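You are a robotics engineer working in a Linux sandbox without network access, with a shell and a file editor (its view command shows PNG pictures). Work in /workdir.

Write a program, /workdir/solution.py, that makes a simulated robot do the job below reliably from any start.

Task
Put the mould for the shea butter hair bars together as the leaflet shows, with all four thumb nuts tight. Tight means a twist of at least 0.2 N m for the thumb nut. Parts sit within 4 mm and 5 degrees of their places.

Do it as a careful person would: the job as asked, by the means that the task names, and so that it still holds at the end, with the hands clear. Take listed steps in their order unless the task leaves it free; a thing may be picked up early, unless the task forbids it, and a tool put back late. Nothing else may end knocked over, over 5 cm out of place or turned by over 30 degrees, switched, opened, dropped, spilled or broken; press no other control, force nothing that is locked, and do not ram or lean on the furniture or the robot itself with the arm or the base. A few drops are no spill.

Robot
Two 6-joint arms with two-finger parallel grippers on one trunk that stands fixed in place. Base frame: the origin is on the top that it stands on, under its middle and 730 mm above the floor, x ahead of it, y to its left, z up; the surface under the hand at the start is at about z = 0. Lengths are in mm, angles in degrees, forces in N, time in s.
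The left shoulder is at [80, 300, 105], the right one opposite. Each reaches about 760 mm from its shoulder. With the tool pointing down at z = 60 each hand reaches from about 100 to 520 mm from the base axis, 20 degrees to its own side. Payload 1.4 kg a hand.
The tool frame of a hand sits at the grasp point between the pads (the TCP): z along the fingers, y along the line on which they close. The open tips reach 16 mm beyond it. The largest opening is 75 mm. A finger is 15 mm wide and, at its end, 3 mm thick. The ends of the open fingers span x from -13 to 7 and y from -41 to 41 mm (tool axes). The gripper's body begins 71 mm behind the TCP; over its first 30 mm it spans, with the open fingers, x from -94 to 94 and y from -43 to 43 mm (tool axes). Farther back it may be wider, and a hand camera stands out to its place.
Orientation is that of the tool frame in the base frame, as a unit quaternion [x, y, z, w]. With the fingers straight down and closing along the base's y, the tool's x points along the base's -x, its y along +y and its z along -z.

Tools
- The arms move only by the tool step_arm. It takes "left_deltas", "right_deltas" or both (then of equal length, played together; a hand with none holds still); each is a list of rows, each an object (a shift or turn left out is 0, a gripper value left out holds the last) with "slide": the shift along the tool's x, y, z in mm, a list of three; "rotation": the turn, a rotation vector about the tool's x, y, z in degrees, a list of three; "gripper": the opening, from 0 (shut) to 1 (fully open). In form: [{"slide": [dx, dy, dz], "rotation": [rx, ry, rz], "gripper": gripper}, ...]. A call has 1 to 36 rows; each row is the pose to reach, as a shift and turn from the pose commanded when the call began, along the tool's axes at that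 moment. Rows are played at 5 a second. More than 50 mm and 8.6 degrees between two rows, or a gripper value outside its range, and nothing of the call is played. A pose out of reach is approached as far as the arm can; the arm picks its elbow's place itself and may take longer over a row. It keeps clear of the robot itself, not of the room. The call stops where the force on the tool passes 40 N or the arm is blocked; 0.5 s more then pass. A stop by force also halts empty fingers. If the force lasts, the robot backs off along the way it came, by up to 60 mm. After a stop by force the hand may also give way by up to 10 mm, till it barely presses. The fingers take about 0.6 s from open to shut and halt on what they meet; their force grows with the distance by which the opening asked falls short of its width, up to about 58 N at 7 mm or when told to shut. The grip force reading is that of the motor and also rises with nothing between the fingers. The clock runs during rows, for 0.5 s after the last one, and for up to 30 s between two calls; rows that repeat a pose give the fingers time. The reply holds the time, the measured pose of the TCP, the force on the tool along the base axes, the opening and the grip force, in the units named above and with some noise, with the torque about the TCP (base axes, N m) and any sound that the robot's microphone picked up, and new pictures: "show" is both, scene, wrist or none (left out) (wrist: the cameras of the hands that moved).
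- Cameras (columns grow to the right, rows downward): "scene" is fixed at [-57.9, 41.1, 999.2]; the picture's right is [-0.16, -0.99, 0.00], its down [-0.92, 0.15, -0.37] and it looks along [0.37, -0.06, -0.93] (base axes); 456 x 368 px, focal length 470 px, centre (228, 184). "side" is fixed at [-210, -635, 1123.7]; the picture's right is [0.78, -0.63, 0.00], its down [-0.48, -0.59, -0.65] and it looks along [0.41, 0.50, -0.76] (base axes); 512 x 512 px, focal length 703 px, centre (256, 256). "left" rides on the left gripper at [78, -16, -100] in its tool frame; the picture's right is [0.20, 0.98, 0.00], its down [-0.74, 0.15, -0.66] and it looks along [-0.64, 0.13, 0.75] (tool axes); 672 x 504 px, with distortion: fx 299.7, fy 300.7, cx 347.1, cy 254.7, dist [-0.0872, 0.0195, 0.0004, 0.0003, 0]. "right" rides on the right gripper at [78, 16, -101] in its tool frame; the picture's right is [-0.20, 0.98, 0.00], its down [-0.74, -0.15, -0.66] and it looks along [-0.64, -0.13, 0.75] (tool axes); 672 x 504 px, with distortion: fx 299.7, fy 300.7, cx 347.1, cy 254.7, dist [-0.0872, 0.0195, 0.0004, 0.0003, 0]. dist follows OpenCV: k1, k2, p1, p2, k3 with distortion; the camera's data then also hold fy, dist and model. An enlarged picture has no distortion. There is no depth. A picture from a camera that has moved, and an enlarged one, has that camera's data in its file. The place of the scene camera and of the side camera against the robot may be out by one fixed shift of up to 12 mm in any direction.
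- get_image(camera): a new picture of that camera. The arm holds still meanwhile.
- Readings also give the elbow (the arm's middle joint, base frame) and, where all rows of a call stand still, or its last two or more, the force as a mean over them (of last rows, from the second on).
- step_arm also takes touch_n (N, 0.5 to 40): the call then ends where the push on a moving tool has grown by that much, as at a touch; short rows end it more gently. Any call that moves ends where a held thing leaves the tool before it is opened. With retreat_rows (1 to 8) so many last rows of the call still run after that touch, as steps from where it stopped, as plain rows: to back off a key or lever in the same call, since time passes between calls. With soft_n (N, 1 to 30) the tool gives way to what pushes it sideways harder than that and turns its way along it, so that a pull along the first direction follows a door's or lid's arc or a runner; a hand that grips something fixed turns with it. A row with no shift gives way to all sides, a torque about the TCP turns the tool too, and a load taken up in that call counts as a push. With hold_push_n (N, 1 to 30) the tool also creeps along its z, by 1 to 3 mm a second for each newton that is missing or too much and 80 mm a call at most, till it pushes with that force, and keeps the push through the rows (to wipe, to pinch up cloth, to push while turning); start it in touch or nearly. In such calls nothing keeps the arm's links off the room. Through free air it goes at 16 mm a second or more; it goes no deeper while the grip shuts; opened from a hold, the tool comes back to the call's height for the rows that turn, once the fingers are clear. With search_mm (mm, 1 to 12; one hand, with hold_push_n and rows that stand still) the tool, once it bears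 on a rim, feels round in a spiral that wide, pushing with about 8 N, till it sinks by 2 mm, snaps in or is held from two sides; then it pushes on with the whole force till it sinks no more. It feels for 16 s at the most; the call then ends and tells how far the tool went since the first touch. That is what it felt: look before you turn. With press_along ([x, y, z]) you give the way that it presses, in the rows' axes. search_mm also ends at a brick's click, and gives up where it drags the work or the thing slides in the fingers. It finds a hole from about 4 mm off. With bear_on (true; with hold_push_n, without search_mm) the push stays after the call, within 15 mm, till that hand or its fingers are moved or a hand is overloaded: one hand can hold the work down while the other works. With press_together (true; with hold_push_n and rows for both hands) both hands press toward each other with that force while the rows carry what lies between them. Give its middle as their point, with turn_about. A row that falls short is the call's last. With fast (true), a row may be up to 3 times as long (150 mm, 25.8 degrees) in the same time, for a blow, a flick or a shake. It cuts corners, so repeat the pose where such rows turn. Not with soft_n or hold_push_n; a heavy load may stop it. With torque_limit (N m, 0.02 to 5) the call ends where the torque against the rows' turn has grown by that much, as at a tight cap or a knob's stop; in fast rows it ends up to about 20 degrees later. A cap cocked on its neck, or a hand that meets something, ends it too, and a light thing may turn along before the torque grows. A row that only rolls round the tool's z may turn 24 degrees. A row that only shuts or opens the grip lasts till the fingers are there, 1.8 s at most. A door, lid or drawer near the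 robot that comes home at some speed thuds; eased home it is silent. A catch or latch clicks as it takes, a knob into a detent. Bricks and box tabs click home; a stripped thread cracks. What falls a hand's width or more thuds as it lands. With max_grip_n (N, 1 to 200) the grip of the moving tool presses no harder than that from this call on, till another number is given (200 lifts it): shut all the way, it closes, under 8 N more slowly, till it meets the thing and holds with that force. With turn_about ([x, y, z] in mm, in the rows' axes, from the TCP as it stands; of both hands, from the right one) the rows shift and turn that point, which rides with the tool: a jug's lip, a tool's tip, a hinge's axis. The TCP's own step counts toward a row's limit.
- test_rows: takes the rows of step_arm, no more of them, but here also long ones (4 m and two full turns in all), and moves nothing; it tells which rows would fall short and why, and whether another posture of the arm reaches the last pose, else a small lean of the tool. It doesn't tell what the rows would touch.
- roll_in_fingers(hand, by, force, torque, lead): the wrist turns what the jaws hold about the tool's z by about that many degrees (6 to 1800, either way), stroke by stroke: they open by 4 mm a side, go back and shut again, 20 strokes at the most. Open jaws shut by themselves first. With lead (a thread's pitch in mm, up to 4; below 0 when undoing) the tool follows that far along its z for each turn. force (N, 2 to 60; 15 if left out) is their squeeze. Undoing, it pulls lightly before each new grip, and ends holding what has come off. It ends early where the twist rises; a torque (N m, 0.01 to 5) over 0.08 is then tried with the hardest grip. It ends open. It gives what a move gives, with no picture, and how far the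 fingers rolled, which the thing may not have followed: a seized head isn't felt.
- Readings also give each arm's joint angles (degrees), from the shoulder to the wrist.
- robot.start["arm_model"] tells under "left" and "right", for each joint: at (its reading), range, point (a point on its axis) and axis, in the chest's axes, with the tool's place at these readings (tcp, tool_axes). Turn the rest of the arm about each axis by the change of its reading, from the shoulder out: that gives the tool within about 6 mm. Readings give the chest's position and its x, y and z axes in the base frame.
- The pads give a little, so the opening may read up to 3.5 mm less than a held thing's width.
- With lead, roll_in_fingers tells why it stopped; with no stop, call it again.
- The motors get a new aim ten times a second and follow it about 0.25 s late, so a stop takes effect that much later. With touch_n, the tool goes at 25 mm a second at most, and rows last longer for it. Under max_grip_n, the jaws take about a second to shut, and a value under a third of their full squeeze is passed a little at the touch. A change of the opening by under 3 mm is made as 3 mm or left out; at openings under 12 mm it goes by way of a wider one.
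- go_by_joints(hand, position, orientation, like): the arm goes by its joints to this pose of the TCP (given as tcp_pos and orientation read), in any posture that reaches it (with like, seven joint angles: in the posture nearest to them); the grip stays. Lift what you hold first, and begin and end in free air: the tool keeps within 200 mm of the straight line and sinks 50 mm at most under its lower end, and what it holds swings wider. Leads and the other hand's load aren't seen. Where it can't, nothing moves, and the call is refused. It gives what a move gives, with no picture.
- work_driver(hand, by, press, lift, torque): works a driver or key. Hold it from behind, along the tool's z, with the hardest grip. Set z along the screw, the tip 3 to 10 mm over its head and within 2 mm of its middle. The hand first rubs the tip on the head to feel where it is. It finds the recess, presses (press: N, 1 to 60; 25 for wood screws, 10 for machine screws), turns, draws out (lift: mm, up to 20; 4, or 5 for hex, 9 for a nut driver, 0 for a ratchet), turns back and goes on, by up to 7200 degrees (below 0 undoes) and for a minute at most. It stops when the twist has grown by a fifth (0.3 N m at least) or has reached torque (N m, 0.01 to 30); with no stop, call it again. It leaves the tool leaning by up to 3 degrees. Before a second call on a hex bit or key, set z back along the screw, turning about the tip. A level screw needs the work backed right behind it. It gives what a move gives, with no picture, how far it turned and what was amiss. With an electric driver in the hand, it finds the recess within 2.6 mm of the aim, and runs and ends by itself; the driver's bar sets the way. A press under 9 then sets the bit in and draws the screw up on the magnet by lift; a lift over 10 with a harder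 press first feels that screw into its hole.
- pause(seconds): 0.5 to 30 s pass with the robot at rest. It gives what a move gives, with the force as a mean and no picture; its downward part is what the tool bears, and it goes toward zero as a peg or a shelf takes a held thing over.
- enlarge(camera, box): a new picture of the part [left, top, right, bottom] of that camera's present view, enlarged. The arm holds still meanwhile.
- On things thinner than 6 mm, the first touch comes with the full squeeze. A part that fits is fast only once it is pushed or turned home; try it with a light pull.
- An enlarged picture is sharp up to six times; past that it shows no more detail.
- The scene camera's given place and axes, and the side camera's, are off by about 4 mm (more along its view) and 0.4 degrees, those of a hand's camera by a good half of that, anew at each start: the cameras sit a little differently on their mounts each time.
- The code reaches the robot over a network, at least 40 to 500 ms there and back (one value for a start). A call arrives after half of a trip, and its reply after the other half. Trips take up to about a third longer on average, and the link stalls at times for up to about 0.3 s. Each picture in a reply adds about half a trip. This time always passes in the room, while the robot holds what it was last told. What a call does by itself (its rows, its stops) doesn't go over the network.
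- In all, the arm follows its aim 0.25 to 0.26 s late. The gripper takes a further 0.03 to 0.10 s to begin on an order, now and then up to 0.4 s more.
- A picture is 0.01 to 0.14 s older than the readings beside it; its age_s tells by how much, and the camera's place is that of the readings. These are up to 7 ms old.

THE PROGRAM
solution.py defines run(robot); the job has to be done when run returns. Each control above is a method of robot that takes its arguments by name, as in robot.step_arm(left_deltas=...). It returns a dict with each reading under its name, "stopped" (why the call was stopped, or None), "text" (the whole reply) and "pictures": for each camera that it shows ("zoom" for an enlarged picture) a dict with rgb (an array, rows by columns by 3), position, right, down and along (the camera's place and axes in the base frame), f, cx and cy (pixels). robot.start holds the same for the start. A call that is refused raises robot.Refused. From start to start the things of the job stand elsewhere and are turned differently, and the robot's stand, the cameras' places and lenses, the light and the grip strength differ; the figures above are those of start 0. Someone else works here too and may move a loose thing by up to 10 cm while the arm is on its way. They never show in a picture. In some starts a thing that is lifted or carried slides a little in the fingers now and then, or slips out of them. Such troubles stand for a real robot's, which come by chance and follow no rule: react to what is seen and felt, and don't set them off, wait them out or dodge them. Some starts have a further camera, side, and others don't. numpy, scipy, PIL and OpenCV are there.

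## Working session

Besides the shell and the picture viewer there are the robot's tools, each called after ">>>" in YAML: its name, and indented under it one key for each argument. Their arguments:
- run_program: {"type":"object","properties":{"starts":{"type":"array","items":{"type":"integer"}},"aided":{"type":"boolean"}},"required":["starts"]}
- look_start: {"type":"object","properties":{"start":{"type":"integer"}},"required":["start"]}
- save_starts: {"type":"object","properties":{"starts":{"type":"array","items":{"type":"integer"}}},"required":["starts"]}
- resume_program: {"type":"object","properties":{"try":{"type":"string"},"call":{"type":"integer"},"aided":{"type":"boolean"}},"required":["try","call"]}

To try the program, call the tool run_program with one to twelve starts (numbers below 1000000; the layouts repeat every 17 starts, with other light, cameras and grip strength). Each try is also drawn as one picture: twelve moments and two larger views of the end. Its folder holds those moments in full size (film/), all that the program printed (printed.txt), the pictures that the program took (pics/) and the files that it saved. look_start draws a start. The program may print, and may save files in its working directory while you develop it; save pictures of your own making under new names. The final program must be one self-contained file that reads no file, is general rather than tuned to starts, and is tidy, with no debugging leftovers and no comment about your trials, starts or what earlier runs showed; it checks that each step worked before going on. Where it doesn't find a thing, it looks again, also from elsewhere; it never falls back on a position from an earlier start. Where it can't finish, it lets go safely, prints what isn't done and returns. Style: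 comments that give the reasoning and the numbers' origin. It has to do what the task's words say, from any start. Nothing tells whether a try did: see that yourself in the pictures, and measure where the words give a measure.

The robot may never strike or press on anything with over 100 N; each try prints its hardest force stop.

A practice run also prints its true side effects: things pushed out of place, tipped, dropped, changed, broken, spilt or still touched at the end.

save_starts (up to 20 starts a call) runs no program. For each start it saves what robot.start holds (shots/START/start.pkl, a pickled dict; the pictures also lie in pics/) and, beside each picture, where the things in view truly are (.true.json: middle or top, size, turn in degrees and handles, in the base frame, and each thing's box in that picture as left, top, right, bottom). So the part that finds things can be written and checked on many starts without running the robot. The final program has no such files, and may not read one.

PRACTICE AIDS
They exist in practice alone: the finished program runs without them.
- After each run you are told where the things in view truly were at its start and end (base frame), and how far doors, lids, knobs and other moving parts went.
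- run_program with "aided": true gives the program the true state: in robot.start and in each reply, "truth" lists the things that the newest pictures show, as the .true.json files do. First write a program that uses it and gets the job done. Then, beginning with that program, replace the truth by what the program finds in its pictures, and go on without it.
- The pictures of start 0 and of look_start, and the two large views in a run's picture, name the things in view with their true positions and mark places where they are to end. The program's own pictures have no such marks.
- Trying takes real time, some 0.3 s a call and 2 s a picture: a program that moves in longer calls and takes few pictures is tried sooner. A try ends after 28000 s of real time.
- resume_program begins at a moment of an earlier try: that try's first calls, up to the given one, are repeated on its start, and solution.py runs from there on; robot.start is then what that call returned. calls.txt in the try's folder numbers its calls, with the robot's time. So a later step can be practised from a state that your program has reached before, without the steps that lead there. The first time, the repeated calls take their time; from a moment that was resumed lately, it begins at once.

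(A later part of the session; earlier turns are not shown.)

```bash
cd /workdir; cat src/h_survey.py
```

```text
# ----------------------------------------------------------------------------------------------
# The bench: the things on it, and looking for them.
# ----------------------------------------------------------------------------------------------
TABLE = (-120, -800), (760, 950)                  # the corners of all that the arms could reach
BACK = (380, -800), (760, 950)                    # an easel cannot stand nearer, among the arms and the work
IN_RACK = [0.8, 0.4, 0.2, 1.2, 0.2, 0.4]          # a part's play in its slot
# Bearing and radius of the hands while the fixed cameras look. Behind the robot they hide least; what they do
# hide shows in one of the other stances.
STANCES = [(140, 400), (95, 240), (30, 200)]
# Points that span the room over the base in which the parts go in.
WORK_ROOM = np.array(list(itertools.product((-120, 0, 120), (-75, 0, 75), (0, 130))))


class Bench:
    def __init__(self, robot):
        self.robot, self.world = robot, World()
        self.arms = [Arm(robot, self.world, name) for name in ("left", "right")]
        self.cameras = {name: Frame(self.world, None, camera_pose(picture), [8, 8, 10, 0.45, 0.45, 0.45])
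                        for name, picture in robot.start["pictures"].items() if name in ("scene", "side")}
        self.leaflets = [Thing(self.world, "leaflet") for _ in range(2)]    # another job's leaflet stands beside ours
        self.block, self.base = Thing(self.world, "block"), Thing(self.world, "base")
        self.parts = [Thing(self.world, kind) for kind, _ in RACK]
        for part, (_, slot) in zip(self.parts, RACK):
            part.put(self.block, slot, IN_RACK)
        self.parts += [Thing(self.world, kind) for kind in ["wall"] * 2 + ["bar"] * 2 + ["nut"] * 4]
        self.overview, self.watched = None, None
        self.lost = {}     # the last pose of each part that has fallen or been moved, until it is found again
        self.empty = []    # points round which a hand's camera has looked for it in vain

    def riders(self, thing):
        return [part for part in self.parts if part.parent is thing]

    def free_places(self, kind):
        taken_places = [part.local[:2, 3] for part in self.riders(self.base) if part.kind == kind]
        return [P for P in STEPS[kind] if all(np.linalg.norm(P[:2, 3] - there) > 15 for there in taken_places)]

    def missing(self):
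        return [t for t in [self.block, self.base] + self.parts if not t.known and t.parent is None]

    def rise(self, arm):
        """Lifts a hand, with what it holds, to the height for carrying."""
        arm.regain()
        room = Room(arm)
        if room.clearance(arm.q, arm.opening)[2] < CARRY_HEIGHT - 12:
            arm.go(room.column(arm.tool.pose(), arm.opening))

    def travel(self, arm, goal, opening=None):
        self.rise(arm)
        arm.go(Room(arm).way(goal, max(arm.opening, opening or 0)), opening=opening)

    def other(self, arm):
        return self.arms[arm is self.arms[0]]

    def withdraw(self, arm, goal):
        """Sends an arm to wait in this posture, with its fingers nearly shut. Returns whether it had to move."""
        away = np.abs(goal - arm.q).max() > 8
        if away:
            self.travel(arm, goal, 14)
        return away

    def lookout(self, arm):
        """A posture from which a hand's camera overlooks the mould while the other arm works there. The working
        hand's own camera sees too little of the base, past the part that it holds, to judge how far off it is."""
        room, middle, lens = Room(arm, planning=True), self.base.middle(), arm.first_view

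        def costs(q):
            cameras, balls = arm.tool_at(q) @ arm.camera.local, arm.balls(q, 0)[0]
            seen = apply(inverse(cameras), apply(self.base.pose(), WORK_ROOM))
            # The shut fingers stand in the picture like a roof, with its ridge 60 px above the middle.
            across, down = np.moveaxis(lens.project(seen) - lens.centre, -1, 0)
            unseen = np.max([abs(across) - 295, abs(down) - 225, np.minimum(down + 75, 175) - abs(across)], (0, 2))
            rays, links = middle - cameras[:, :3, 3], balls[:, -LINK_BALLS:] - cameras[:, None, :3, 3]
            far = np.linalg.norm(rays, axis=1)
            in_sight = np.einsum("nij,nj->ni", links, rays / far[:, None]) > 0.85 * np.linalg.norm(links, axis=2)
            things, own, height = room.clearance(q, 0)
            to_mould, to_other = [np.linalg.norm(balls[..., :2] - point, axis=2).min(1)
                                  for point in (middle[:2], self.other(arm).kinematics.base)]
            faults = (np.maximum(unseen, 0) / 60 + in_sight.any(1) + ramp(things, 70, 0) * 3 + ramp(own, 30, 0)
                      + ramp(height, 150, 0) * 6 + ramp(arm.leeway(q), 8, 0) + ramp(to_mould, 300, 0) ** 2 * 6
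                      + ramp(to_other, 570, 300) ** 2 * 3 + ramp(-rays[:, 2] / far, 0.45, 0) ** 2 * 4)
            return 10 * faults + (far / 500) ** 2 + (((q - arm.aside(30)) / 200) ** 2).sum(1)

        tries, spread = arm.aside(30)[None], np.array([45, 20, 20, 30, 40, 70])
        for count in (1500, 1500, 1000, 600, 400):
            tries = np.repeat(tries, count // len(tries), 0)
            tries = arm.within_range(tries + spread * self.world.random.normal(size=tries.shape))
            tries, spread = tries[np.argsort(costs(tries))[:20]], spread / 2
        return tries[0]

    def choose_posts(self):
        """Chooses where each arm waits, anew if the mould has been moved."""
        if self.watched is None or max(gap(self.watched, self.base.pose())) > 25:
            self.watched = self.base.pose()
            for arm in self.arms:
                arm.post = self.lookout(arm)

    def park(self):
        """The first move, made before anything is known: up and inward, which is away from all that stands here."""
        for arm in self.arms:
            arm.regain()
            arm.go([np.r_[arm.drawn_in(arm.q[0] * arm.kinematics.signs[0])[:5], arm.q[5]], arm.aside(STANCES[0][0])])

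    def find_missing(self, view, low, high):
        for thing in self.missing():
            if thing in self.lost:
                self.find_lost(view, thing, low, high)
            else:
                find(self.world, view, thing, self.riders(thing), low, high)
        TRACE("view", self, view, "find")  # DBG

    def survey(self):
        """Looks for all that is not known: with the fixed cameras first, then with each hand's all round its arm."""
        for stance in STANCES:
            for arm in self.arms:
                self.withdraw(arm, arm.aside(*stance))
            for name, camera in self.cameras.items():
                view = whole_view(self.robot, name, camera)
                if self.overview is None:
                    self.overview = view
                    for leaflet in self.leaflets:
                        find(self.world, view, leaflet, [], *BACK, LEAFLET_SLOPE)
                        leaflet.known &= leaflet.pose()[0, 2] < -0.7    # a leaflet faces the robot
                else:
                    measure(self.world, view, self.world.present())
                self.find_missing(view, *TABLE)
                if not self.missing():
                    return
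        for arm, other in (self.arms, self.arms[::-1]):
            self.withdraw(other, other.aside())
            for bearing in math.copysign(1, arm.kinematics.base[1]) * np.arange(-60, 101, 40):
                turned = flat_pose(*arm.kinematics.base, 0, bearing)
                self.travel(arm, arm.posture(turned @ pose((210, 0, 160), (0, 178, 0))))
                view, middle = self.look(arm), apply(turned, (320, 0, 0))[:2]
                self.find_missing(view, middle - 240, middle + 240)
                if not self.missing():
                    return
        raise Hopeless("not found: " + ", ".join(NAMES[t.kind] for t in self.missing()))

    def look_at_load(self, arm, view):
        """If what a hand holds has slid in the fingers, takes that in."""
        world, part = self.world, arm.held
        saved, before = world.save(), part.local
        part.loosen([6, 0, 6, 0, 6, 0], parents_axes=True)
        measure(world, view, [part])
        distance, angle = gap(before, part.local)
        TRACE("say", f"in hand {distance:.1f} mm {angle:.1f} deg, match {part.match:.2f}")  # DBG
        if not part.agrees() or (distance < 2 and angle < (5 if part.kind == "nut" else 2)):    # within the noise
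            world.restore(saved)
        part.loosen([0.3, 0.02, 0.3, 0.02, 0.3, 0.02], parents_axes=True)

    def look(self, arm):
        """Measures all that a hand's camera shows."""
        view = arm.view()
        if arm.held:
            self.look_at_load(arm, view)
        measure(self.world, view, [t for t in self.world.present() if t.kind != "leaflet"])
        TRACE("view", self, view, arm.name)  # DBG
        return view

    def sight(self, arm, thing, surely_in_view=True):
        """Measures a thing with a hand's camera. If it does not show there or close by, it has to be looked for;
        the base or the block within the 100 mm that someone may have moved it, and half its length."""
        view = self.look(arm)
        if most_agree(thing.family()) or not (surely_in_view or thing.in_view()):
            return
        loose = thing.parent or thing
        loose.shove(8, 5)
        measure(self.world, view, loose.family())
        TRACE("view", self, view, "again")  # DBG
        if most_agree(thing.family()):
            return
        if loose in self.parts or most_agree(loose.family()):
            self.lose(thing)
            raise Trouble(f"the {NAMES[thing.kind]} is not where it was")
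        middle = loose.middle()[:2]
        find(self.world, view, loose, self.riders(loose), middle - 150, middle + 150)
        TRACE("view", self, view, "refind")  # DBG
        raise Trouble(f"the {NAMES[loose.kind]} is not where it was")

    def check(self, arm, part):
        """Measures the mould and a part on or over it with the cameras of both hands. Returns whether one picture
        shows both where they are thought to be: only that proves how they stand to each other."""
        watcher, mould = self.other(arm), [t for t in self.base.family() if t is not part]
        own = arm.view()
        if arm.held:
            self.look_at_load(arm, own)
        watched = watcher.view(apply(self.base.pose(), WORK_ROOM))
        watcher.tool.loosen([2, 2, 2, 0.4, 0.4, 0.4])
        saved = self.world.save()
        for doubt in (0, 1):
            arm.tool.loosen(doubt * np.array([8, 8, 8, 1.5, 1.5, 1.5]))
            self.base.shove(4 * doubt, 2 * doubt)
            seen = []
            for view in (watched, own):
                measure(self.world, view, mould + [part])
                TRACE("view", self, view, "own" if view is own else "watch")  # DBG
                seen.append((most_agree(mould), part.agrees()))
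            if (True, True) in seen:
                return True
            self.world.restore(saved)
        if not seen[0][0]:
            self.sight(watcher, self.base)
        return False

    def lose(self, part):
        """Gives up what was known of a part's place, so that it is looked for."""
        part.put(None, part.pose())
        part.known, self.lost[part] = False, part.pose()

    def level_under(self, point):
        return max([0] + [bed.shape.size[2] for bed in (self.block, self.base)
                          if (np.abs(apply(inverse(bed.pose()), point)[:2]) < bed.shape.size[:2] / 2).all()])

    def find_lost(self, view, part, low, high):
        """Searches a picture for a part that may have fallen: in the block's slots, in its places on the base,
        and standing, leaning or lying on the table or on either of those two, which are about 15 mm high."""
        kind, swept, known, part.known = part.kind, [], part.known, False
        for level, roll in itertools.product((0, 15), (0, 45, 90)):
            for score, T in sweep(self.world, view, kind, shifted(at_rest(kind, roll), level * UP), low, high):
                under = self.level_under(apply(T, part.shape.middle))
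                if abs(under - level) < 3:
                    swept.append((score, shifted(T, (under - apply(T, part.shape.corners)[:, 2].min()) * UP)))
        slots = [slot for other, slot in RACK if part.shape.size[1] < SHAPES[other].size[1] + 1]
        homes = [self.block.pose() @ slot for slot in slots] + [self.base.pose() @ P for P in self.free_places(kind)]
        beneath = [self.block, self.base] + [t for t in self.riders(self.base) if t.kind != kind]

        def possible(T):
            return ((T[:2, 3] > low).all() and (T[:2, 3] < high).all() and not taken(self.world, view, T, part.shape, beneath)
                    and all(np.linalg.norm(T[:2, 3] - point[:2]) > 60 for point in self.empty))

        guesses = [T for _, T in sorted(swept, key=lambda guess: -guess[0]) if possible(T)][:8] + list(filter(possible, homes))
        part.known = known
        return choose(self.world, view, part, [P for T in guesses for P in look_alikes(part, T, self.lost[part][:3, 0])])

    def vantage(self, point, face, sides):
        """An arm and a posture for a steep view of a point of the table: from none of these sides, and not edge-on
        to a face with this normal."""
        # The first of these has the point in the middle of the picture and clear of the fingers.
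        offsets, options = [(50, 0, -150), (50, 100, -170), (50, -100, -170), (150, 0, -170), (60, 0, -240)], []
        for arm, offset in itertools.product(self.arms, offsets):
            tools = shifted(GRASPS["nut"].poses[::2], point) @ pose(offset)
            q, room = arm.posture(tools), Room(arm, planning=True)
            rays = (tools @ arm.camera.local)[:, :3, 3] - point
            rays /= np.linalg.norm(rays, axis=1)[:, None]
            costs = (room.strain(q, FULLY_OPEN) + 6 * ramp(rays[:, 2], 0.9, 0.6) + 5 * ramp(np.abs(rays @ face), 0.35, 0.1)
                     + sum(8 * ramp(rays @ side, 0.7, 1) for side in sides) + 3 * (offset != offsets[0]))
            options += [(costs[i] + CARRY_HEIGHT - min(CARRY_HEIGHT, room.clearance(q[i], FULLY_OPEN)[2]), arm, q[i], rays[i])
                        for i, in cheapest(costs, 30)]
        if not options:
            raise Hopeless("a part has gone out of reach")
        return min(options, key=lambda option: option[0])[1:]

    def close_in(self, part):
        """Looks round where a lost part is thought to be, until views from two sides agree on how it lies."""
        T, sides, blank = part.pose(), [], 0
        while len(sides) < 6 and blank < 3:
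            point = apply(T, part.shape.middle) * (1, 1, 0)
            arm, q, side = self.vantage(point, UP if part.kind == "nut" else T[:3, 1], sides)
            sides.append(side)
            self.withdraw(self.other(arm), self.other(arm).post)
            self.travel(arm, q, FULLY_OPEN)
            view = self.look(arm)
            if part.known and not part.in_view():
                continue
            kept = self.find_lost(view, part, point[:2] - 170, point[:2] + 170)
            if part.known:
                TRACE("view", self, view, "find")  # DBG
                view = arm.view(apply(part.pose(), hull_points(part.shape)))
                kept &= choose(self.world, view, part, look_alikes(part, part.pose(), self.lost[part][:3, 0]))
                TRACE("view", self, view, "find")  # DBG
            TRACE("say", f"close in {part.kind} known {part.known} kept {kept} at {part.middle()} up {part.pose()[:3, 2].round(2).tolist()} y {part.pose()[:3, 1].round(2).tolist()}")  # DBG
            if kept:
                return True
            T, blank = (part.pose(), blank) if part.known else (T, blank + 1)
        self.empty.append(point)
        part.known = False
        return False

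    def hunt(self, part):
        """Finds a lost part: round where it was last, or else all over the bench."""
        if not self.empty and self.close_in(part):
            return
        self.survey()
        if not self.close_in(part):
            raise Trouble(f"what looked like the {NAMES[part.kind]} from afar is not it")
```

```bash
cd /workdir; sed -n 1,350p src/i_job.py
```

```text
# ----------------------------------------------------------------------------------------------
# The job.
# ----------------------------------------------------------------------------------------------
# The height at which a part meets what guides it, and the turns that leave it the same.
ENTRY = {"wall": STUD_TOP, "end": RIM, "long": RIM, "cross": RIM, "bar": STUD_TOP, "nut": STUD_TOP}
GUIDES = {"end": "wall", "long": "end", "cross": "wall"}
TURNS = {"wall": [0], "end": [0], "long": [0, 180], "cross": [0, 180], "bar": [0, 180], "nut": range(0, 360, 20)}
NUT_OPENING = NUT[0] + 18
NUT_GRASP = GRASPS["nut"].poses[GRASPS["nut"].final][0]
HOVER = 7.0                # a move ends up to 3 mm low
# The cost of putting a part down and taking it again; the thinner it is, the less surely it stands by itself.
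SECOND_GRASP = {"wall": 6, "end": 14, "long": 40, "cross": 40, "bar": 6, "nut": 6}
# The studs and grooves take a part that is up to 1.4 mm off. Where it does not go in, these aims are tried in turn.
AIMS = [(0, 0), (0, 0), (0, 1.2), (0, -1.2), (1.4, 0), (-1.4, 0)]


def turned(kind, place):
    """All poses of a part that fill this place."""
    return np.array([place @ flat_pose(0, 0, 0, yaw) for yaw in TURNS[kind]])


class Job(Bench):
    def __init__(self, robot):
        super().__init__(robot)
        self.errand = None     # the place that the part in hand is to go to
        self.on_stud = None    # the place of a held nut that has been turned on its stud, until a pull has tested it
        self.turning = None    # the arm and the nut, while that is on its thread but not yet tight
        self.put_down = []     # the parts that have been put on the table, each time anew
        self.shunned = {}      # extra costs of the grasps, by part and arm

    def seat(self, kind, place):
        """Where a part ends. One that goes into grooves is lined up with them, as their walls have play."""
        guides = [part for part in self.riders(self.base) if part.kind == GUIDES.get(kind)]
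        if guides:
            notches = np.vstack([apply(inverse(place) @ guide.local, guide.shape.notches) for guide in guides])
            first, last = sorted(notches[np.abs(notches[:, 1]) < 10], key=lambda notch: notch[0])
            middle, way = (first + last) / 2, last - first
            place = place @ flat_pose(middle[0], middle[1], 0, math.degrees(math.atan2(way[1], way[0])))
        return self.base.pose() @ place

    def put_costs(self, arm, kind, place):
        """For each grasp, the cost of putting a part in this place with it."""
        grasps, loose = GRASPS[kind], [part for part in self.parts if part.kind == kind and part.parent is None]
        tools, costs = (self.base.pose() @ turned(kind, place))[:, None] @ grasps.poses[grasps.final], np.full(len(grasps.poses), np.inf)
        costs[grasps.final] = Room(arm, loose, False, True).costs(grasps.width, tools, ENTRY[kind] + HOVER - place[2, 3]).min(0)
        if kind == "nut":    # the wrist rolls by 240 degrees at most; shorter strokes make slow work
            stroke = 2 * len(self.strokes(Room(arm, loose + self.base.family(), False, True), place, NUT_GRASP)[0])
            costs += ((240 - stroke) / 50) ** 2 if stroke >= 50 else np.inf
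        return costs

    def take_costs(self, arm, part):
        grasps = grasps_for(part)
        costs = Room(arm, [part], planning=True).costs(grasps.width, part.pose() @ grasps.poses, grasps.rises)
        return costs + grasps.costs + self.shunned.get((part, arm, grasps), 0)

    def plan(self, parts):
        """Which of these like parts to take next, the arm and grasp for it, and its place; or else a spot on the table
        from where it can be taken better. All are weighed together, so that the last one fits too."""
        kind = parts[0].kind
        places, grasps = self.free_places(kind), GRASPS[kind]
        # Costs by part or place, by arm and by grasp.
        take = np.array([[self.take_costs(arm, part) for arm in self.arms] for part in parts])
        put = np.array([[self.put_costs(arm, kind, place) for arm in self.arms] for place in places])
        direct = take[:, None] + put
        again = SECOND_GRASP[kind] * 4.0 ** np.array([self.put_down.count(part) for part in parts])
        twice = (take + again[:, None, None])[:, None] + (put + grasps.costs).min((1, 2))[:, None, None]
        least = np.minimum(direct, twice).min((2, 3)).clip(0, 999)
        order = min(itertools.permutations(range(len(places)), len(parts)), key=lambda o: least[range(len(o)), o].sum())
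        i, j = min(enumerate(order), key=lambda pair: least[pair])
        part, costs, spots = parts[i], np.array([direct[i, j], twice[i, j]]), None
        for margin in (6, 0):
            for way, a, g in cheapest(costs, 60):
                arm, spot = self.arms[a], None
                if not self.within_reach(arm, part, g, margin):
                    continue
                if way:
                    spots, onward = self.spots(part, put[j]) if spots is None else (spots, onward)
                    there = onward + Room(arm, [part], planning=True).costs(grasps.width, spots @ grasps.poses[g], 20)
                    if not np.isfinite(there).any():
                        continue
                    spot = spots[np.argmin(there)]
                TRACE("say", f"plan {kind} {arm.name} cost {costs[way, a, g]:.1f} spot {way} margin {margin} grasp {grasps.poses[g][:3, 3]} {grasps.poses[g][:3, 2]}")  # DBG
                return part, arm, g, places[j], spot
        raise Hemmed(part)

    def within_reach(self, arm, part, g, margin):
        """Near the arm's own foot, asks the robot whether it would go to this grasp and margin mm further in."""
        grasps, room = grasps_for(part), Room(arm, [part], planning=True)
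        T = part.pose() @ grasps.poses[g]
        inward = (*arm.kinematics.base, T[2, 3]) - T[:3, 3]
        if np.linalg.norm(inward) > 220:
            return True
        self.withdraw(self.other(arm), self.other(arm).post)
        opening, near = room.opening_for(grasps.width, T), shifted(T, grasps.rises[g] * UP)
        low = arm.posture(np.array([near, T, shifted(T, margin * unit(inward)), shifted(near, margin * unit(inward))]))
        return arm.allowed([*room.column(near, opening)[::-1], *low], opening)

    def spots(self, part, put):
        """Poses for a part on the table, 30 mm from all known things and where the first picture shows it bare,
        and the cost of going on from each, given that of placing it with each arm and grasp."""
        grid = itertools.product(range(130, 460, 30), self.base.middle()[1] + np.arange(-420, 421, 30), range(0, 360, 20))
        poses = np.array([flat_pose(x, y, 0, yaw) for x, y, yaw in grid])
        poses = poses[self.world.random.permutation(len(poses))[:2000]]
        footprints = apply(poses, np.unique(hull_points(part.shape) * (1, 1, 0), axis=0))
        seen = apply(inverse(self.overview.camera.pose()), footprints)
        edges, shrink = self.overview.maps([], 8)
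        busy = look_up((edges.max(0)[None], shrink), 0, self.overview.project(seen)).max(1)
        bare = self.overview.shows(seen, 10).all(1) & (busy < 0.15)
        poses = poses[bare & (Room(self.arms[0], [part], planning=True).distances(footprints).min(1) > 30)][:300]
        grasps, onward = GRASPS[part.kind], np.full(len(poses), np.inf)
        for arm, costs in zip(self.arms, put + grasps.costs):
            for g in np.argsort(costs)[:10]:
                take = Room(arm, [part], loaded=False, planning=True).costs(grasps.width, poses @ grasps.poses[g], grasps.rises[g])
                onward = np.minimum(onward, take + costs[g])
        return poses, onward

    def steer(self, arm, point, shift, yaw):
        """Shifts a point that rides with the hand a little, level, and turns it. The wrist's joints do it finest."""
        J = jacobian(arm.links, point)[[0, 1, 5], 3:] * np.c_[[1, 1, 2]]
        arm.nudge(np.r_[0, 0, 0, np.linalg.solve(J.T @ J + 0.02 * np.eye(3), J.T @ (*shift[:2], 2 * yaw))])

    def descend(self, arm, T, opening):
        """From the height for carrying straight down to a tool pose."""
        above = [q for q in Room(arm).column(T, opening) if arm.tool_at(q)[2, 3] < arm.tool.pose()[2, 3] - 10]
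        goal = arm.posture(T)
        if arm.leeway(goal) < 0.5:
            raise Trouble(f"out of the {arm.name} arm's reach")
        arm.go([*above[::-1], goal], 20)

    def pick(self, arm, part, g):
        grasps, name = grasps_for(part), NAMES[part.kind]
        grasp = grasps.poses[g]
        near = shifted(grasp, grasps.rises[g] * grasps.up)
        opening = Room(arm, [part]).opening_for(grasps.width, part.pose() @ (near if grasps.flat else grasp))
        slack = (opening - grasps.width) / 2
        self.travel(arm, Room(arm).column(part.pose() @ near, opening)[-1], opening)
        self.sight(arm, part, surely_in_view=False)
        for _ in range(4):
            self.descend(arm, part.pose() @ near, opening)
            self.sight(arm, part)
            miss = inverse(part.pose() @ near) @ arm.tool.pose()
            TRACE("say", f"near {miss[:3, 3]} {turn_of(miss)}")  # DBG
            if abs(miss[1, 3]) < max(slack - 1.5, 2) and np.linalg.norm(miss[:3, 3]) < 6:
                break
        arm.straight(part.pose() @ grasp, 8, free=not grasps.flat)
        for _ in range(3):
            self.sight(arm, part)
            goal, tool = part.pose() @ grasp, arm.tool.pose()
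            miss, turn = goal[:3, 3] - tool[:3, 3], turn_of(goal @ inverse(tool))
            TRACE("say", f"at grasp {miss} {turn}")  # DBG
            if miss[2] < -5:
                raise Trouble(f"the fingers did not get down beside the {name}")
            if abs(miss @ tool[:3, 1]) < 1.3 and np.linalg.norm(miss[:2]) < 2.5 and abs(turn[2]) < 1.5:
                break
            self.steer(arm, tool[:3, 3], miss, turn[2])
        if grasps.flat:    # 3 mm past the touch, so that the soft wrist sets both fingertips down
            arm.straight(shifted(part.pose() @ grasp, -4.5 * UP), 3, free=False)
        self.seize(arm, part, grasps, g)
        self.draw_out(arm, 16)

    def seize(self, arm, part, grasps, g):
        """Shuts the fingers on a part; on the edges of a flat one with 20 N, which will not buckle it."""
        local, opening, grasp = inverse(arm.tool.pose()) @ part.pose(), arm.opening, grasps.poses[g]
        arm.grip(0, 20 if grasps.flat else 200)
        arm.least = max(0.8, grasps.width - 4)    # the pads give by up to 3.5
        if not arm.least < arm.opening < grasps.width + 2:
            width = arm.opening
            arm.grip(opening)
            raise Trouble(f"the fingers shut to {width:.1f} mm on the {NAMES[part.kind]}")
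        if part.parent is self.block:
            self.block.shove(1, 0.5)
        # The jaws have squared the part and brought it to their middle.
        across, middle = local[:3, :3] @ grasp[:3, 1], apply(local, grasp[:3, 3])
        part.put(arm.tool, pose(middle * (1, 0, 1), np.degrees(np.cross(across, (0, 1, 0)))) @ shifted(local, -middle))
        part.loosen([0.7, 0.25, 0.7, 0.25, 0.7, 0.25], parents_axes=True)
        arm.held = part

    def draw_out(self, arm, least):
        """Lifts a held part straight up by at least so much, and out of the mould's studs and grooves if it is in them."""
        part = arm.held
        inside = (np.abs(apply(inverse(self.base.pose()), part.middle())[:2]) < np.array(PLATE[:2]) / 2).all()
        rise = max(least, inside * (ENTRY[part.kind] + HOVER - self.height_of(part)))
        if rise > 3:
            arm.straight(shifted(arm.tool.pose(), rise * UP), 6, free=False)

    def bring(self, arm, poses, rise):
        """Carries the held part to above the best of these poses, and returns that one's number."""
        self.rise(arm)
        tools = np.array(poses) @ inverse(arm.held.local)
        costs = Room(arm, loaded=False).costs(arm.held.shape.size[1], tools, rise).clip(0, 99) - arm.leeway(arm.posture(tools)) / 100
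        best = int(np.argmin(costs))
        entry = shifted(poses[best], (rise - HOVER) * UP) @ inverse(arm.held.local)
        self.travel(arm, Room(arm).column(entry, arm.opening)[-1])
        return best

    def let_go(self, arm):
        """Opens the fingers and lifts them clear of the part."""
        part, arm.held = arm.held, None
        arm.grip(Room(arm, [part]).opening_for(part.shape.size[1], arm.tool.pose()))
        arm.go(Room(arm).column(arm.tool.pose(), arm.opening)[:2], 10, free=False)

    def set_down(self, arm, spot):
        part = arm.held
        self.bring(arm, [spot], 20)
        self.look(arm)
        self.descend(arm, shifted(spot, 12 * UP) @ inverse(part.local), arm.opening)
        self.look(arm)
        arm.straight(shifted(spot, -1.5 * UP) @ inverse(part.local), 5, free=False)
        part.lie(flat_pose(*part.pose()[:2, 3], 0, yaw_of(part.pose())), 2, 2)
        self.put_down.append(part)
        self.let_go(arm)
        self.sight(arm, part)

    def check_held(self, arm):
        if not self.check(arm, arm.held):
            raise Trouble(f"the {arm.held.kind} does not show over the mould")

    def shoulder(self, arm, q, T):
        """The turn of the joints by which the shoulder alone lifts a part by 1 mm, and the shift that goes with it.
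        With the other joints stuck in their friction, that is the straightest short move the arm can make."""
        shift = jacobian(arm.chain(q), T[:3, 3])[:3, 1]
        return np.eye(6)[1] / shift[2], shift / shift[2]

    def line_up(self, arm, place, aim):
        """Brings the held part to where the shoulder alone will lower it into its guides."""
        part, half = arm.held, arm.held.shape.size[0] / 2
        for _ in range(7):
            goal = shifted(self.seat(part.kind, place), (ENTRY[part.kind] - place[2, 3]) * UP) @ pose((*aim, 0))
            T, q = part.pose(), arm.posture(goal @ inverse(part.local))
            height = T[2, 3] - goal[2, 3]
            lift, shift = self.shoulder(arm, arm.q, T)
            landing = arm.tool_at(arm.q - height * lift) @ part.local
            miss, turn = goal[:3, 3] - landing[:3, 3], turn_of(goal @ inverse(landing))
            yaw = 0 if part.kind == "nut" else turn[2]
            worst = np.linalg.norm(miss[:2]) + half * abs(math.radians(yaw))
            TRACE("say", f"line up {miss} {turn} height {height:.1f} worst {worst:.2f} leeway {arm.leeway(q):.1f}")  # DBG
            if worst > 5 or not 2.5 < height < 12 or np.linalg.norm(turn[:2]) > 2:
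                if arm.leeway(q) < -1:
                    raise Trouble(f"the {part.kind} cannot be held straight over its place")
                arm.go([q + HOVER * self.shoulder(arm, q, goal)[0]], 12)
            elif worst > 0.9:
                self.steer(arm, T[:3, 3], miss, yaw)
            else:
                return
            self.check_held(arm)

    def height_of(self, part):
        """Of the highest point of a part's underside over the base."""
        T = inverse(self.base.pose()) @ part.pose()
        return T[2, 3] + abs(T[2, 0]) * part.shape.size[0] / 2

    def insert(self, arm, place):
        part, kind = arm.held, arm.held.kind
        options = turned(kind, place)
        if kind == "nut":
            options = self.arc(arm, part, shifted(place, (STUD_TOP - place[2, 3]) * UP), inverse(part.local))[0][4:5]
            options[:, 2, 3] = place[2, 3]
        place = options[self.bring(arm, self.base.pose() @ options, ENTRY[kind] - place[2, 3] + HOVER)]
        self.check_held(arm)
        for aim in AIMS:
            self.line_up(arm, place, aim)
            lift = self.shoulder(arm, arm.q, part.pose())[0]
            arm.go([arm.q - (self.height_of(part) - ENTRY[kind] + 8) * lift], 4, free=False)
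            self.base.shove(0.3, 0.15)
            self.check_held(arm)
            TRACE("say", f"dipped {self.height_of(part) - ENTRY[kind]:.1f} {(inverse(self.seat(kind, place)) @ part.pose())[:3, 3]}")  # DBG
            if kind == "nut":
                if self.catch_thread(arm, place):
                    return self.screw(arm, part, firm=False)
            elif self.height_of(part) < ENTRY[kind] - 2.8:    # one that has met the rim is seen within 1 mm of it
                return self.lower(arm, place)
            else:
                arm.go([arm.q + HOVER * lift], 5, free=False)
            self.check_held(arm)
        raise Trouble(f"the {kind} does not go in")

    def lower(self, arm, place):
        """Lowers a part that is in its guides to its seat, lets go of it and checks that it sits there."""
        part, kind = arm.held, arm.held.kind
        for press in (1, 3, 6):
            arm.straight(shifted(self.seat(kind, place), -press * UP) @ inverse(part.local), 7, free=False)
            self.base.shove(1, 0.5)
            self.check_held(arm)
            TRACE("say", f"lowered {(inverse(self.seat(kind, place)) @ part.pose())[:3, 3]} {self.height_of(part) - place[2, 3]:.1f}")  # DBG
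            if self.height_of(part) < place[2, 3] + 2.5:
                break
        held_at = inverse(self.base.pose()) @ part.pose()
        seated = inverse(self.base.pose()) @ self.seat(kind, place)
        part.put(self.base, seated, [0.7, 0.6, 2, 0.7, 1, 0.4])
        self.let_go(arm)
        self.base.shove(1, 0.5)
        for local, spread in ((seated, [0.7, 0.6, 2, 0.7, 1, 0.4]), (held_at, [3, 3, 5, 3, 4, 2]), (held_at, [10] * 6)):
            part.put(self.base, local, spread)
            part.known = self.check(arm, part)
            if part.known:
                break
        miss = inverse(place) @ part.local
        TRACE("say", f"placed {miss[:3, 3]} {turn_of(miss)} match {part.match:.2f}")  # DBG
        distance, angle = gap(seated, part.local)
        if not part.known or distance > 3 or angle > 4:
            self.lose(part)
            raise Trouble(f"the {kind} does not sit in its place")
        part.put(self.base, place @ flat_pose(*miss[:2, 3], 0, yaw_of(miss)), [0.4, 0.3, 0.1, 0.3, 0.05, 0.2])

    def strokes(self, room, at, grasp):
        """The longest clockwise turn that a hand with this grasp can give a nut at this pose on the base: the
        nut's poses, 2 degrees apart, and the arm's postures."""
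        poses = np.array([at @ flat_pose(0, 0, 0, -yaw) for yaw in range(0, 720, 2)])
        q = room.arm.posture(self.base.pose() @ poses @ grasp)
        fit = room.arm.leeway(q) > 4
        fit[fit] = room.strain(q[fit], NUT_OPENING) < 12
        run = max(np.split(np.arange(len(fit)), np.flatnonzero(~fit)), key=len)[1:]
        return poses[run], q[run]

    def arc(self, arm, nut, at, grasp):
        """That turn as things stand, and the number of the posture in it that the arm is nearest to."""
        poses, q = self.strokes(Room(arm, [nut, *self.base.family()]), at, grasp)
        if len(q) < 20:
            raise Trouble(f"the {arm.name} hand has no room to turn the nut")
        return poses, q, int(np.argmin(np.abs(q[:, 5] - arm.q[5])))

    def catch_thread(self, arm, place):
        """Turns the held nut while pressing it on the stud, then pulls at it lightly. Returns whether it stays."""
        nut = arm.held
        _, q, here = self.arc(arm, nut, shifted(place, (STUD_TOP - 7 - place[2, 3]) * UP), inverse(nut.local))
        self.on_stud = place
        arm.follow([*q[here + 1::3], q[-1]], free=False)
        self.base.shove(1, 0.5)
        self.check(arm, nut)
        TRACE("say", f"turned {(inverse(self.base.pose() @ place) @ nut.pose())[:3, 3]} lag {q[-1] - arm.q}")  # DBG
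        if self.stays(arm):
            return True
        arm.follow(q[::-4] + (7 + HOVER) * self.shoulder(arm, arm.q, nut.pose())[0])
        return False

    def stays(self, arm):
        """Pulls lightly at a held nut that may be on its thread, and returns whether it is."""
        nut = arm.held
        arm.go([arm.q + HOVER * self.shoulder(arm, arm.q, nut.pose())[0]], 5, free=False)
        self.check(arm, nut)
        height = self.height_of(nut)
        TRACE("say", f"pulled {(inverse(self.base.pose() @ self.on_stud) @ nut.pose())[:3, 3]}")  # DBG
        if height < STUD_TOP + 0.5:
            arm.held, self.turning = None, (arm, nut)
            nut.put(self.base, shifted(self.on_stud, (height - self.on_stud[2, 3]) * UP), [0.2, 0.2, 1, 0.3, 0.3, 0])
        self.on_stud = None
        return arm.held is None
```

```bash
cd /workdir; sed -n 351,700p src/i_job.py; cat src/j_run.py
```

```text
    def wind_back(self, arm, nut):
        """Opens the fingers and takes them back round a nut, 3 mm higher so that the tips clear the clamp bar.
        Returns how many degrees the next stroke has."""
        arm.grip(NUT_OPENING, relax=True)
        arm.regain()
        _, q, here = self.arc(arm, nut, nut.local, NUT_GRASP)
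        back = q[here::-1] + 3 * self.shoulder(arm, arm.q, nut.pose())[0]
        arm.follow([back[0], *back[3:-5:8], *back[-5::2], q[0], q[0]], fast=True)
        self.base.shove(1, 0.5)
        nut.loosen([0, 0, 0.5, 0, 0, 0])
        if not self.check(arm, nut):
            raise Trouble("the nut does not show on its stud")
        TRACE("say", f"wound back arc {2 * len(q)} nut {nut.local[2, 3] - RIM - BAR[2]:.1f} hand {(inverse(arm.tool.pose()) @ nut.pose())[:3, 3]} base {self.base.middle()} {yaw_of(self.base.pose()):.1f}")  # DBG
        return 2 * len(q)

    def spin(self, arm, nut):
        """One quick stroke. The call ends at 0.22 N m, though up to 20 degrees late; a grip of 40 N slips at
        about 0.55 N m and so spares the thread. Returns whether the nut resisted."""
        arm.grip(0, 40)
        _, q, here = self.arc(arm, nut, shifted(nut.local, -0.5 * UP), NUT_GRASP)
        path = np.array([*q[here + 1:here + 4:2], *q[here + 7:-5:6], *q[-5::2]])
        aims = arm.aims_for(path, np.sign(np.diff(path, axis=0, prepend=q[here:here + 1])))
        try:
            for half in np.array_split(aims, 2):    # a row's turn has to be under half a turn to tell its sense
                arm.play(half, fast=True, torque_limit=0.22)
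                TRACE("say", f"spin lag {arm.aim - arm.reading} M {arm.reply[arm.name + '_moment']} width {arm.opening}")  # DBG
                if arm.reply[arm.name + "_moment"][2] > 0.25:    # a free nut and the wrist's friction read under 0.15
                    return True
        except Stopped:
            if arm.opening < NUT[0] - 6:
                raise
            return True
        return False

    def tighten(self, arm, nut):
        """Twists with the hardest grip, 2 degrees at a time, and returns whether the nut has taken its torque."""
        arm.grip(0)
        _, q, here = self.arc(arm, nut, nut.local, NUT_GRASP)
        path, twists = q[here:here + 21] - q[here] + arm.q, []
        for before, goal in zip(path, path[1:]):
            senses = np.sign(goal - before) * (np.abs(goal - before) > 0.1)
            arm.play([arm.aims_for(goal, senses)] * 3)
            twists.append(arm.reply[arm.name + "_moment"][2])
            TRACE("say", f"twist {twists[-1]} lag {arm.aim - arm.reading} F {arm.reply[arm.name + '_contact_force']} M {arm.reply[arm.name + '_moment']} width {arm.opening} {arm.reply[arm.name + '_finger_force']}")  # DBG
            if twists[-1] > 0.55 or np.sum(np.array(twists) > 0.38) >= 5:
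                return True
        return False

    def screw(self, arm, nut, firm):
        """Runs a nut that the fingers are at down its stud, stroke by stroke, and tightens it."""
        turn = 0
        while turn < 4300:    # twice the six turns that take a nut from the stud's tip to its seat
            turn += self.wind_back(arm, nut)
            if not firm:
                firm = self.spin(arm, nut)
            elif self.tighten(arm, nut):
                break
            else:
                firm = False
        else:
            raise Trouble("the nut does not get tight")
        arm.grip(NUT_OPENING, relax=True)
        arm.go(Room(arm).column(arm.tool.pose(), arm.opening)[:2], 10, free=False)
        self.base.shove(1, 0.5)
        nut.loosen([0, 0, 0.5, 0, 0, 0])
        seen = self.check(arm, nut)
        TRACE("say", f"nut done {nut.local[2, 3] - RIM - BAR[2]:.1f}")  # DBG
        if not seen or nut.local[2, 3] > RIM + BAR[2] + 2:
            raise Trouble("the nut is stiff, but not down on the clamp bar")
        self.turning = None

    def go_on_screwing(self, arm, nut):
        """Comes back from above to a nut that is on its thread."""
        def above():
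            return shifted(self.base.pose() @ self.arc(arm, nut, nut.local, NUT_GRASP)[0][0] @ NUT_GRASP, 20 * UP)

        self.withdraw(self.other(arm), self.other(arm).post)
        self.travel(arm, Room(arm).column(above(), NUT_OPENING)[-1], NUT_OPENING)
        self.base.shove(3, 2)
        nut.loosen([0, 0, 2, 0, 0, 0])
        seen = self.check(arm, nut)
        self.descend(arm, above(), NUT_OPENING)
        if not (self.check(arm, nut) or seen):
            self.turning = None
            self.lose(nut)
            raise Trouble("the nut is not on its stud")
        self.screw(arm, nut, firm=True)

    def fetch_overturned(self, part):
        """Picks up a part that is not upright, if possible with the hand that need not put it in its place."""
        onward = [min(self.put_costs(arm, part.kind, place).min() for place in self.free_places(part.kind)) for arm in self.arms]
        costs = np.array([self.take_costs(arm, part) + min(cost, 15) for arm, cost in zip(self.arms, onward[::-1])])
        for a, g in cheapest(costs, 40):
            arm, grasps = self.arms[a], grasps_for(part)
            if (room_for_two(inverse(grasps.poses[g]), grasps.width, GRASPS[part.kind]).max() > HAND_GAP
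                    and self.within_reach(arm, part, g, 4)):
                TRACE("say", f"fetch {part.kind} {arm.name} cost {costs[a, g]:.1f} grasp {grasps.poses[g][:3, 3]} {grasps.poses[g][:3, 2]}")  # DBG
                return self.fetch(arm, part, g)
        raise Hemmed(part)

    def make_room(self, part):
        """Picks up the nearest loose part within the fingers' room of this one, to be laid aside."""
        def apart(other):
            return cdist(*[apply(each.pose(), hull_points(each.shape)) for each in (part, other)]).min()

        loose = [other for other in self.parts if other is not part and other.parent is not self.base]
        for other in sorted([other for other in loose if apart(other) < 40 and grasps_for(other).upright], key=apart):
            for a, g in cheapest(np.array([self.take_costs(arm, other) for arm in self.arms]), 10):
                if self.within_reach(self.arms[a], other, g, 4):
                    TRACE("say", f"make room: {other.kind} {apart(other):.0f} mm from the {part.kind}")  # DBG
                    return self.fetch(self.arms[a], other, g)
        raise Trouble(f"no hand can take the {NAMES[part.kind]} to its place")

    def fetch(self, arm, part, g):
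        """Picks up a part that is not to go straight to its place."""
        self.errand = None
        self.withdraw(self.other(arm), self.other(arm).post)
        with self.shunning(part, arm, grasps_for(part), g):
            self.pick(arm, part, g)

    def meeting(self, giver, taker, costs):
        """A pose in the air for the giver's part, and the taker's grasp there, given the costs of its grasps."""
        part, random = giver.held, self.world.random
        grasps, back = GRASPS[part.kind].poses, pose((0, 0, -STAND_OFF))
        rooms = Room(giver, [taker]), Room(taker, [giver, part])

        def weigh(poses, g):
            tools = poses @ inverse(part.local), poses @ grasps[g]
            q = [arm.posture(np.array([T, T @ back])) for arm, T in zip((giver, taker), tools)]
            # The farther a wrist is swung aside, the more its joints have to turn for a small correction of the tool.
            leeway = np.array([giver.leeway(q[0]), taker.leeway(q[1])])
            lack = np.maximum(8 - np.fmin(leeway, leeway * np.sin(np.radians(q)[..., 4])).min((0, 1)), 0)
            fit = cheapest(np.where(lack < 60, lack, np.inf), 400)[:, 0]
            sums, balls = costs[g[fit]] + 3 * lack[fit], []
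            for room, postures in zip(rooms, q):
                postures = postures[:, fit]
                things, own, height = np.min(room.clearance(postures, 60), 1)
                sums = (sums + 20 * (ramp(things, 50, 10) + ramp(own, 30, 0) + ramp(height, CARRY_HEIGHT + 10, 60))
                        + (((postures[0] - room.arm.aside(-40)) / (60, 60, 60, 90, 50, 120)) ** 2).sum(1))
                balls.append(room.arm.balls(postures[0], 60))
            for (some, radii), (others, _) in (balls, balls[::-1]):    # each arm against the other's links
                apart = np.linalg.norm(some[:, :, None] - others[:, None, -LINK_BALLS:], axis=-1).min(2) - radii - 48
                sums = sums + 20 * ramp(apart.min(1), 50, 0)
            order = np.argsort(sums)[:20]
            return poses[fit[order]], g[fit[order]], sums[order]

        poses = giver.tool_at(giver.within_range(random.normal(giver.aside(-40), (20, 20, 20, 50, 40, 80), (20000, 6)))) @ part.local
        poses[:, :3, 3] = random.normal((320, 0, 240), (60, 80, 50), (len(poses), 3))
        poses, g, sums = weigh(poses, random.choice(cheapest(costs, 60)[:, 0], len(poses)))
        TRACE("say", f"meeting first {sums}")  # DBG
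        for spread in (20, 20, 20, 12, 12, 6) * (len(poses) > 0):
            shakes = [pose(*random.normal(0, (1.5 * spread, spread / 1.5), (3, 2)).T) for _ in range(20 * len(poses))]
            poses, g, sums = weigh(np.vstack([poses, np.repeat(poses, 20, 0) @ shakes]), np.r_[g, np.repeat(g, 20)])
        if not len(poses) or sums[0] - costs[g[0]] > 20:
            raise Trouble("the hands have no room to meet")
        TRACE("say", f"meeting cost {sums[0]:.1f} of which grasp {costs[g[0]]:.1f} at {poses[0][:3, 3]} up {poses[0][:3, 2].round(2).tolist()} grasp {grasps[g[0]][:3, 3]} {grasps[g[0]][:3, 2]}")  # DBG
        return poses[0], g[0]

    def back_off(self, arm, opening):
        arm.regain()
        arm.grip(opening)
        arm.straight(arm.tool.pose() @ pose((0, 0, -STAND_OFF)), free=False)

    def hand_over(self, giver):
        """Turns a part the right way up by passing it to the other hand, which takes it by its top."""
        part, taker = giver.held, self.other(giver)
        grasps, places = GRASPS[part.kind], self.free_places(part.kind)
        self.withdraw(taker, taker.post)
        self.rise(giver)
        self.look(giver)
        put, gaps = np.array([self.put_costs(taker, part.kind, P) for P in places]), room_for_two(part.local, giver.opening, grasps)
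        costs = put.min(0).clip(0, 12) + grasps.costs + self.shunned.get((part, taker, grasps), 0) + 8 * ramp(gaps, 20, 0) ** 2
        if gaps.max() < HAND_GAP - 3:
            raise Trouble(f"the other hand has no room on the {NAMES[part.kind]}")
        T, g = self.meeting(giver, taker, np.where(gaps > min(HAND_GAP, gaps.max() - 1.5), costs, np.inf))
        self.travel(giver, giver.posture(T @ inverse(part.local)))
        self.look(giver)
        opening = grasps.width + SPARE
        self.travel(taker, taker.posture(part.pose() @ grasps.poses[g] @ pose((0, 0, -STAND_OFF))), opening)
        giver.tool.loosen([4, 4, 4, 1, 1, 1])    # no picture has yet shown the arms' errors in postures like these
        with self.shunning(part, taker, grasps, g):
            try:
                self.reach_across(taker, part, grasps.poses[g])
                self.seize(taker, part, grasps, g)
            except Trouble:
                self.back_off(taker, opening)
                raise
        giver.held = None
        self.errand = places[np.argmin(put[:, g])] if np.isfinite(put[:, g]).any() else None
        self.back_off(giver, giver.opening + SPARE)

    def reach_across(self, arm, part, grasp):
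        """Brings the fingers along their length to a part in the other hand, looking again at each stage."""
        for back in (STAND_OFF, 65, 35, 0):
            for _ in range(4):
                part.loosen([0.5] * 6)
                measure(self.world, view := arm.view(), [part])
                TRACE("view", self, view, "own")  # DBG
                if not part.agrees() and (part.in_view() or back < STAND_OFF):
                    raise Trouble(f"the {NAMES[part.kind]} does not show in the other hand")
                goal = part.pose() @ grasp @ pose((0, 0, -back))
                distance, angle = gap(goal, arm.tool.pose())
                TRACE("say", f"reach across {back} off {(inverse(goal) @ arm.tool.pose())[:3, 3]} {angle:.1f} match {part.match:.2f}")  # DBG
                if distance < 2 + back / 15 and angle < 3 or arm.leeway(arm.posture(goal)) < 0:
                    break
                arm.straight(goal, 8)
            if back < 50 and gap(goal, arm.tool.pose())[0] > 6:
                raise Trouble(f"the {arm.name} hand does not get to the {NAMES[part.kind]} in the other hand")

    def recover(self):
        """After a trouble: sees what the hands still hold, and lifts them clear."""
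        for arm in self.arms:
            arm.regain()
            if arm.held and self.on_stud is not None and arm.opening > arm.least:
                self.stays(arm)
            part = arm.held
            if self.turning and self.turning[0] is arm:
                arm.grip(NUT_OPENING, relax=True)
            elif part:
                self.on_stud = None
                self.look(arm)
                if arm.opening < arm.least or not (part.agrees() or self.slid_far(arm)):
                    print(f"the {NAMES[part.kind]} has left the {arm.name} hand")
                    TRACE("say", f"DROPPED {part.kind} at {part.middle()}")  # DBG
                    arm.held = None
                    self.lose(part)
                    arm.grip(min(FULLY_OPEN, arm.opening + SPARE))
                else:
                    self.draw_out(arm, 0)
            self.rise(arm)

    def slid_far(self, arm):
        """Looks for a part that is still between the fingers, but has turned in them or slid along them."""
        part, view = arm.held, arm.view()
        saved, best, best_state, start = self.world.save(), 0, None, part.local
        for turn, slide in itertools.product(range(-60, 61, 15), (0, 8)):
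            part.put(arm.tool, pose((0, 0, 8 + slide), (0, turn, 0)) @ shifted(start, -8 * UP))
            part.loosen([6, 0.3, 6, 0.3, 6, 0.3], parents_axes=True)
            measure(self.world, view, [part])
            if part.agrees() and part.evidence > best:
                best, best_state = part.evidence, self.world.save()
            self.world.restore(saved)
        self.world.restore(best_state or saved)
        return best_state is not None

    @contextlib.contextmanager
    def shunning(self, part, arm, grasps, g):
        """If what is done with a grasp fails, makes that grasp and those much like it dearer."""
        try:
            yield
        except Trouble:
            alike = np.linalg.norm(turn_of(inverse(grasps.poses[g]) @ grasps.poses), axis=1) < 15
            self.shunned[part, arm, grasps] = self.shunned.get((part, arm, grasps), 0) + 3 * alike + 3 * (np.arange(len(alike)) == g)
            raise

    def lay_aside(self, arm):
        """Stands what a hand holds on a bare spot of the table."""
        part = arm.held
        put = np.min([[self.put_costs(each, part.kind, P) for each in self.arms] for P in self.free_places(part.kind)], 0)
        spots, onward = self.spots(part, put)
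        costs = onward.clip(0, 99) + Room(arm, loaded=False).costs(arm.opening, spots @ inverse(part.local), 20)
        if not np.isfinite(costs).any():
            raise Trouble(f"there is no room for the {NAMES[part.kind]} on the table")
        self.set_down(arm, spots[np.argmin(costs)])

    def take_stock(self, part):
        """Counts a part that has been found again as in its place if it is there, or as on its stud."""
        local, kind = inverse(self.base.pose()) @ part.pose(), part.kind
        for place in self.free_places(kind):
            off = local[:3, 3] - place[:3, 3]
            if kind == "nut" and np.linalg.norm(off[:2]) < 3 and off[2] > -3 and local[2, 2] > 0.98:
                self.turning = min(self.arms, key=lambda arm: self.put_costs(arm, kind, place).min()), part
                return part.put(self.base, shifted(place, off[2] * UP), [0.2, 0.2, 2, 0.3, 0.3, 0])
            for P in turned(kind, place):
                if np.all(np.less(gap(P, local), (3.5, 4))):
                    return part.put(self.base, P, [0.7, 0.6, 0.1, 0.3, 0.05, 0.4])

    def step(self, kind):
        """Moves one part on: to its place, to the other hand, or to a spot from where it can be taken better."""
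        if self.turning:
            return self.go_on_screwing(*self.turning)
        for arm in self.arms:
            if arm.held and arm.held.local[2, 2] > -0.4:    # the fingers do not come from its top
                return self.hand_over(arm)
            if arm.held:    # after a trouble or a hand-over: once as it is, then with a fresh grasp
                place, self.errand = self.errand, None
                self.withdraw(self.other(arm), self.other(arm).post)
                return self.lay_aside(arm) if place is None else self.insert(arm, place)
        for part in list(self.lost):
            self.hunt(part)
            del self.lost[part], self.empty[:]
            return self.take_stock(part)
        if self.missing():
            self.survey()
        self.choose_posts()
        parts = [part for part in self.parts if part.kind == kind and part.parent is not self.base]
        upright = [part for part in parts if grasps_for(part).upright]
        try:
            if not upright:    # one that has fallen over comes last, when its fellows are out of the fingers' way
                return self.fetch_overturned(parts[0])
            part, arm, grasp, place, spot = self.plan(upright)
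        except Hemmed as hemmed:
            return self.make_room(*hemmed.args)
        self.errand, watcher = place if spot is None else None, self.other(arm)
        self.withdraw(watcher, watcher.post)
        self.sight(watcher, self.base)
        with self.shunning(part, arm, GRASPS[kind], grasp):
            self.pick(arm, part, grasp)
            return self.insert(arm, place) if spot is None else self.set_down(arm, spot)

    def undone(self, kind):
        return len(self.free_places(kind)) + (kind == "nut" and self.turning is not None)

    def assemble(self):
        for kind, places in STEPS.items():
            steps, troubled = 2 * len(places) + 14, False    # two grasps for each part, and some more for troubles
            while self.undone(kind):
                TRACE("checkpoint", self, kind)  # DBG
                if not steps:
                    raise Hopeless(f"too many troubles with the {NAMES[kind]}")
                steps -= 1
                try:
                    if troubled:
                        self.recover()
                    troubled = False
                    self.step(kind)
                except (Trouble, ValueError) as trouble:    # a posture out of reach is NaN, which may end in the latter
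                    print(f"{trouble}; trying again")
                    TRACE("say", f"TROUBLE {trouble}", "" if isinstance(trouble, Trouble) else traceback.format_exc())  # DBG
                    troubled = True

    def finish(self):
        """Puts down what a hand still holds, takes both hands away from the work, and tells how the job stands."""
        for arm in self.arms:
            try:
                self.recover()
                if arm.held:
                    self.lay_aside(arm)
                self.withdraw(arm, arm.post)
            except (Trouble, ValueError) as trouble:
                print(trouble)
                if arm.held:
                    with contextlib.suppress(Trouble):
                        arm.grip(FULLY_OPEN / 2)
                    arm.held = None
        left = [f"{self.undone(kind)} x {NAMES[kind]}" for kind in STEPS if self.undone(kind)]
        print("not done: " + ", ".join(left) if left else "the mould is together and its four nuts are tight")


def run(robot):
    job = Job(robot)
    try:
        job.park()
        job.assemble()
    except (Trouble, Hopeless) as reason:
        print(reason)
        TRACE("say", "HOPELESS", reason)  # DBG
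    job.finish()
```

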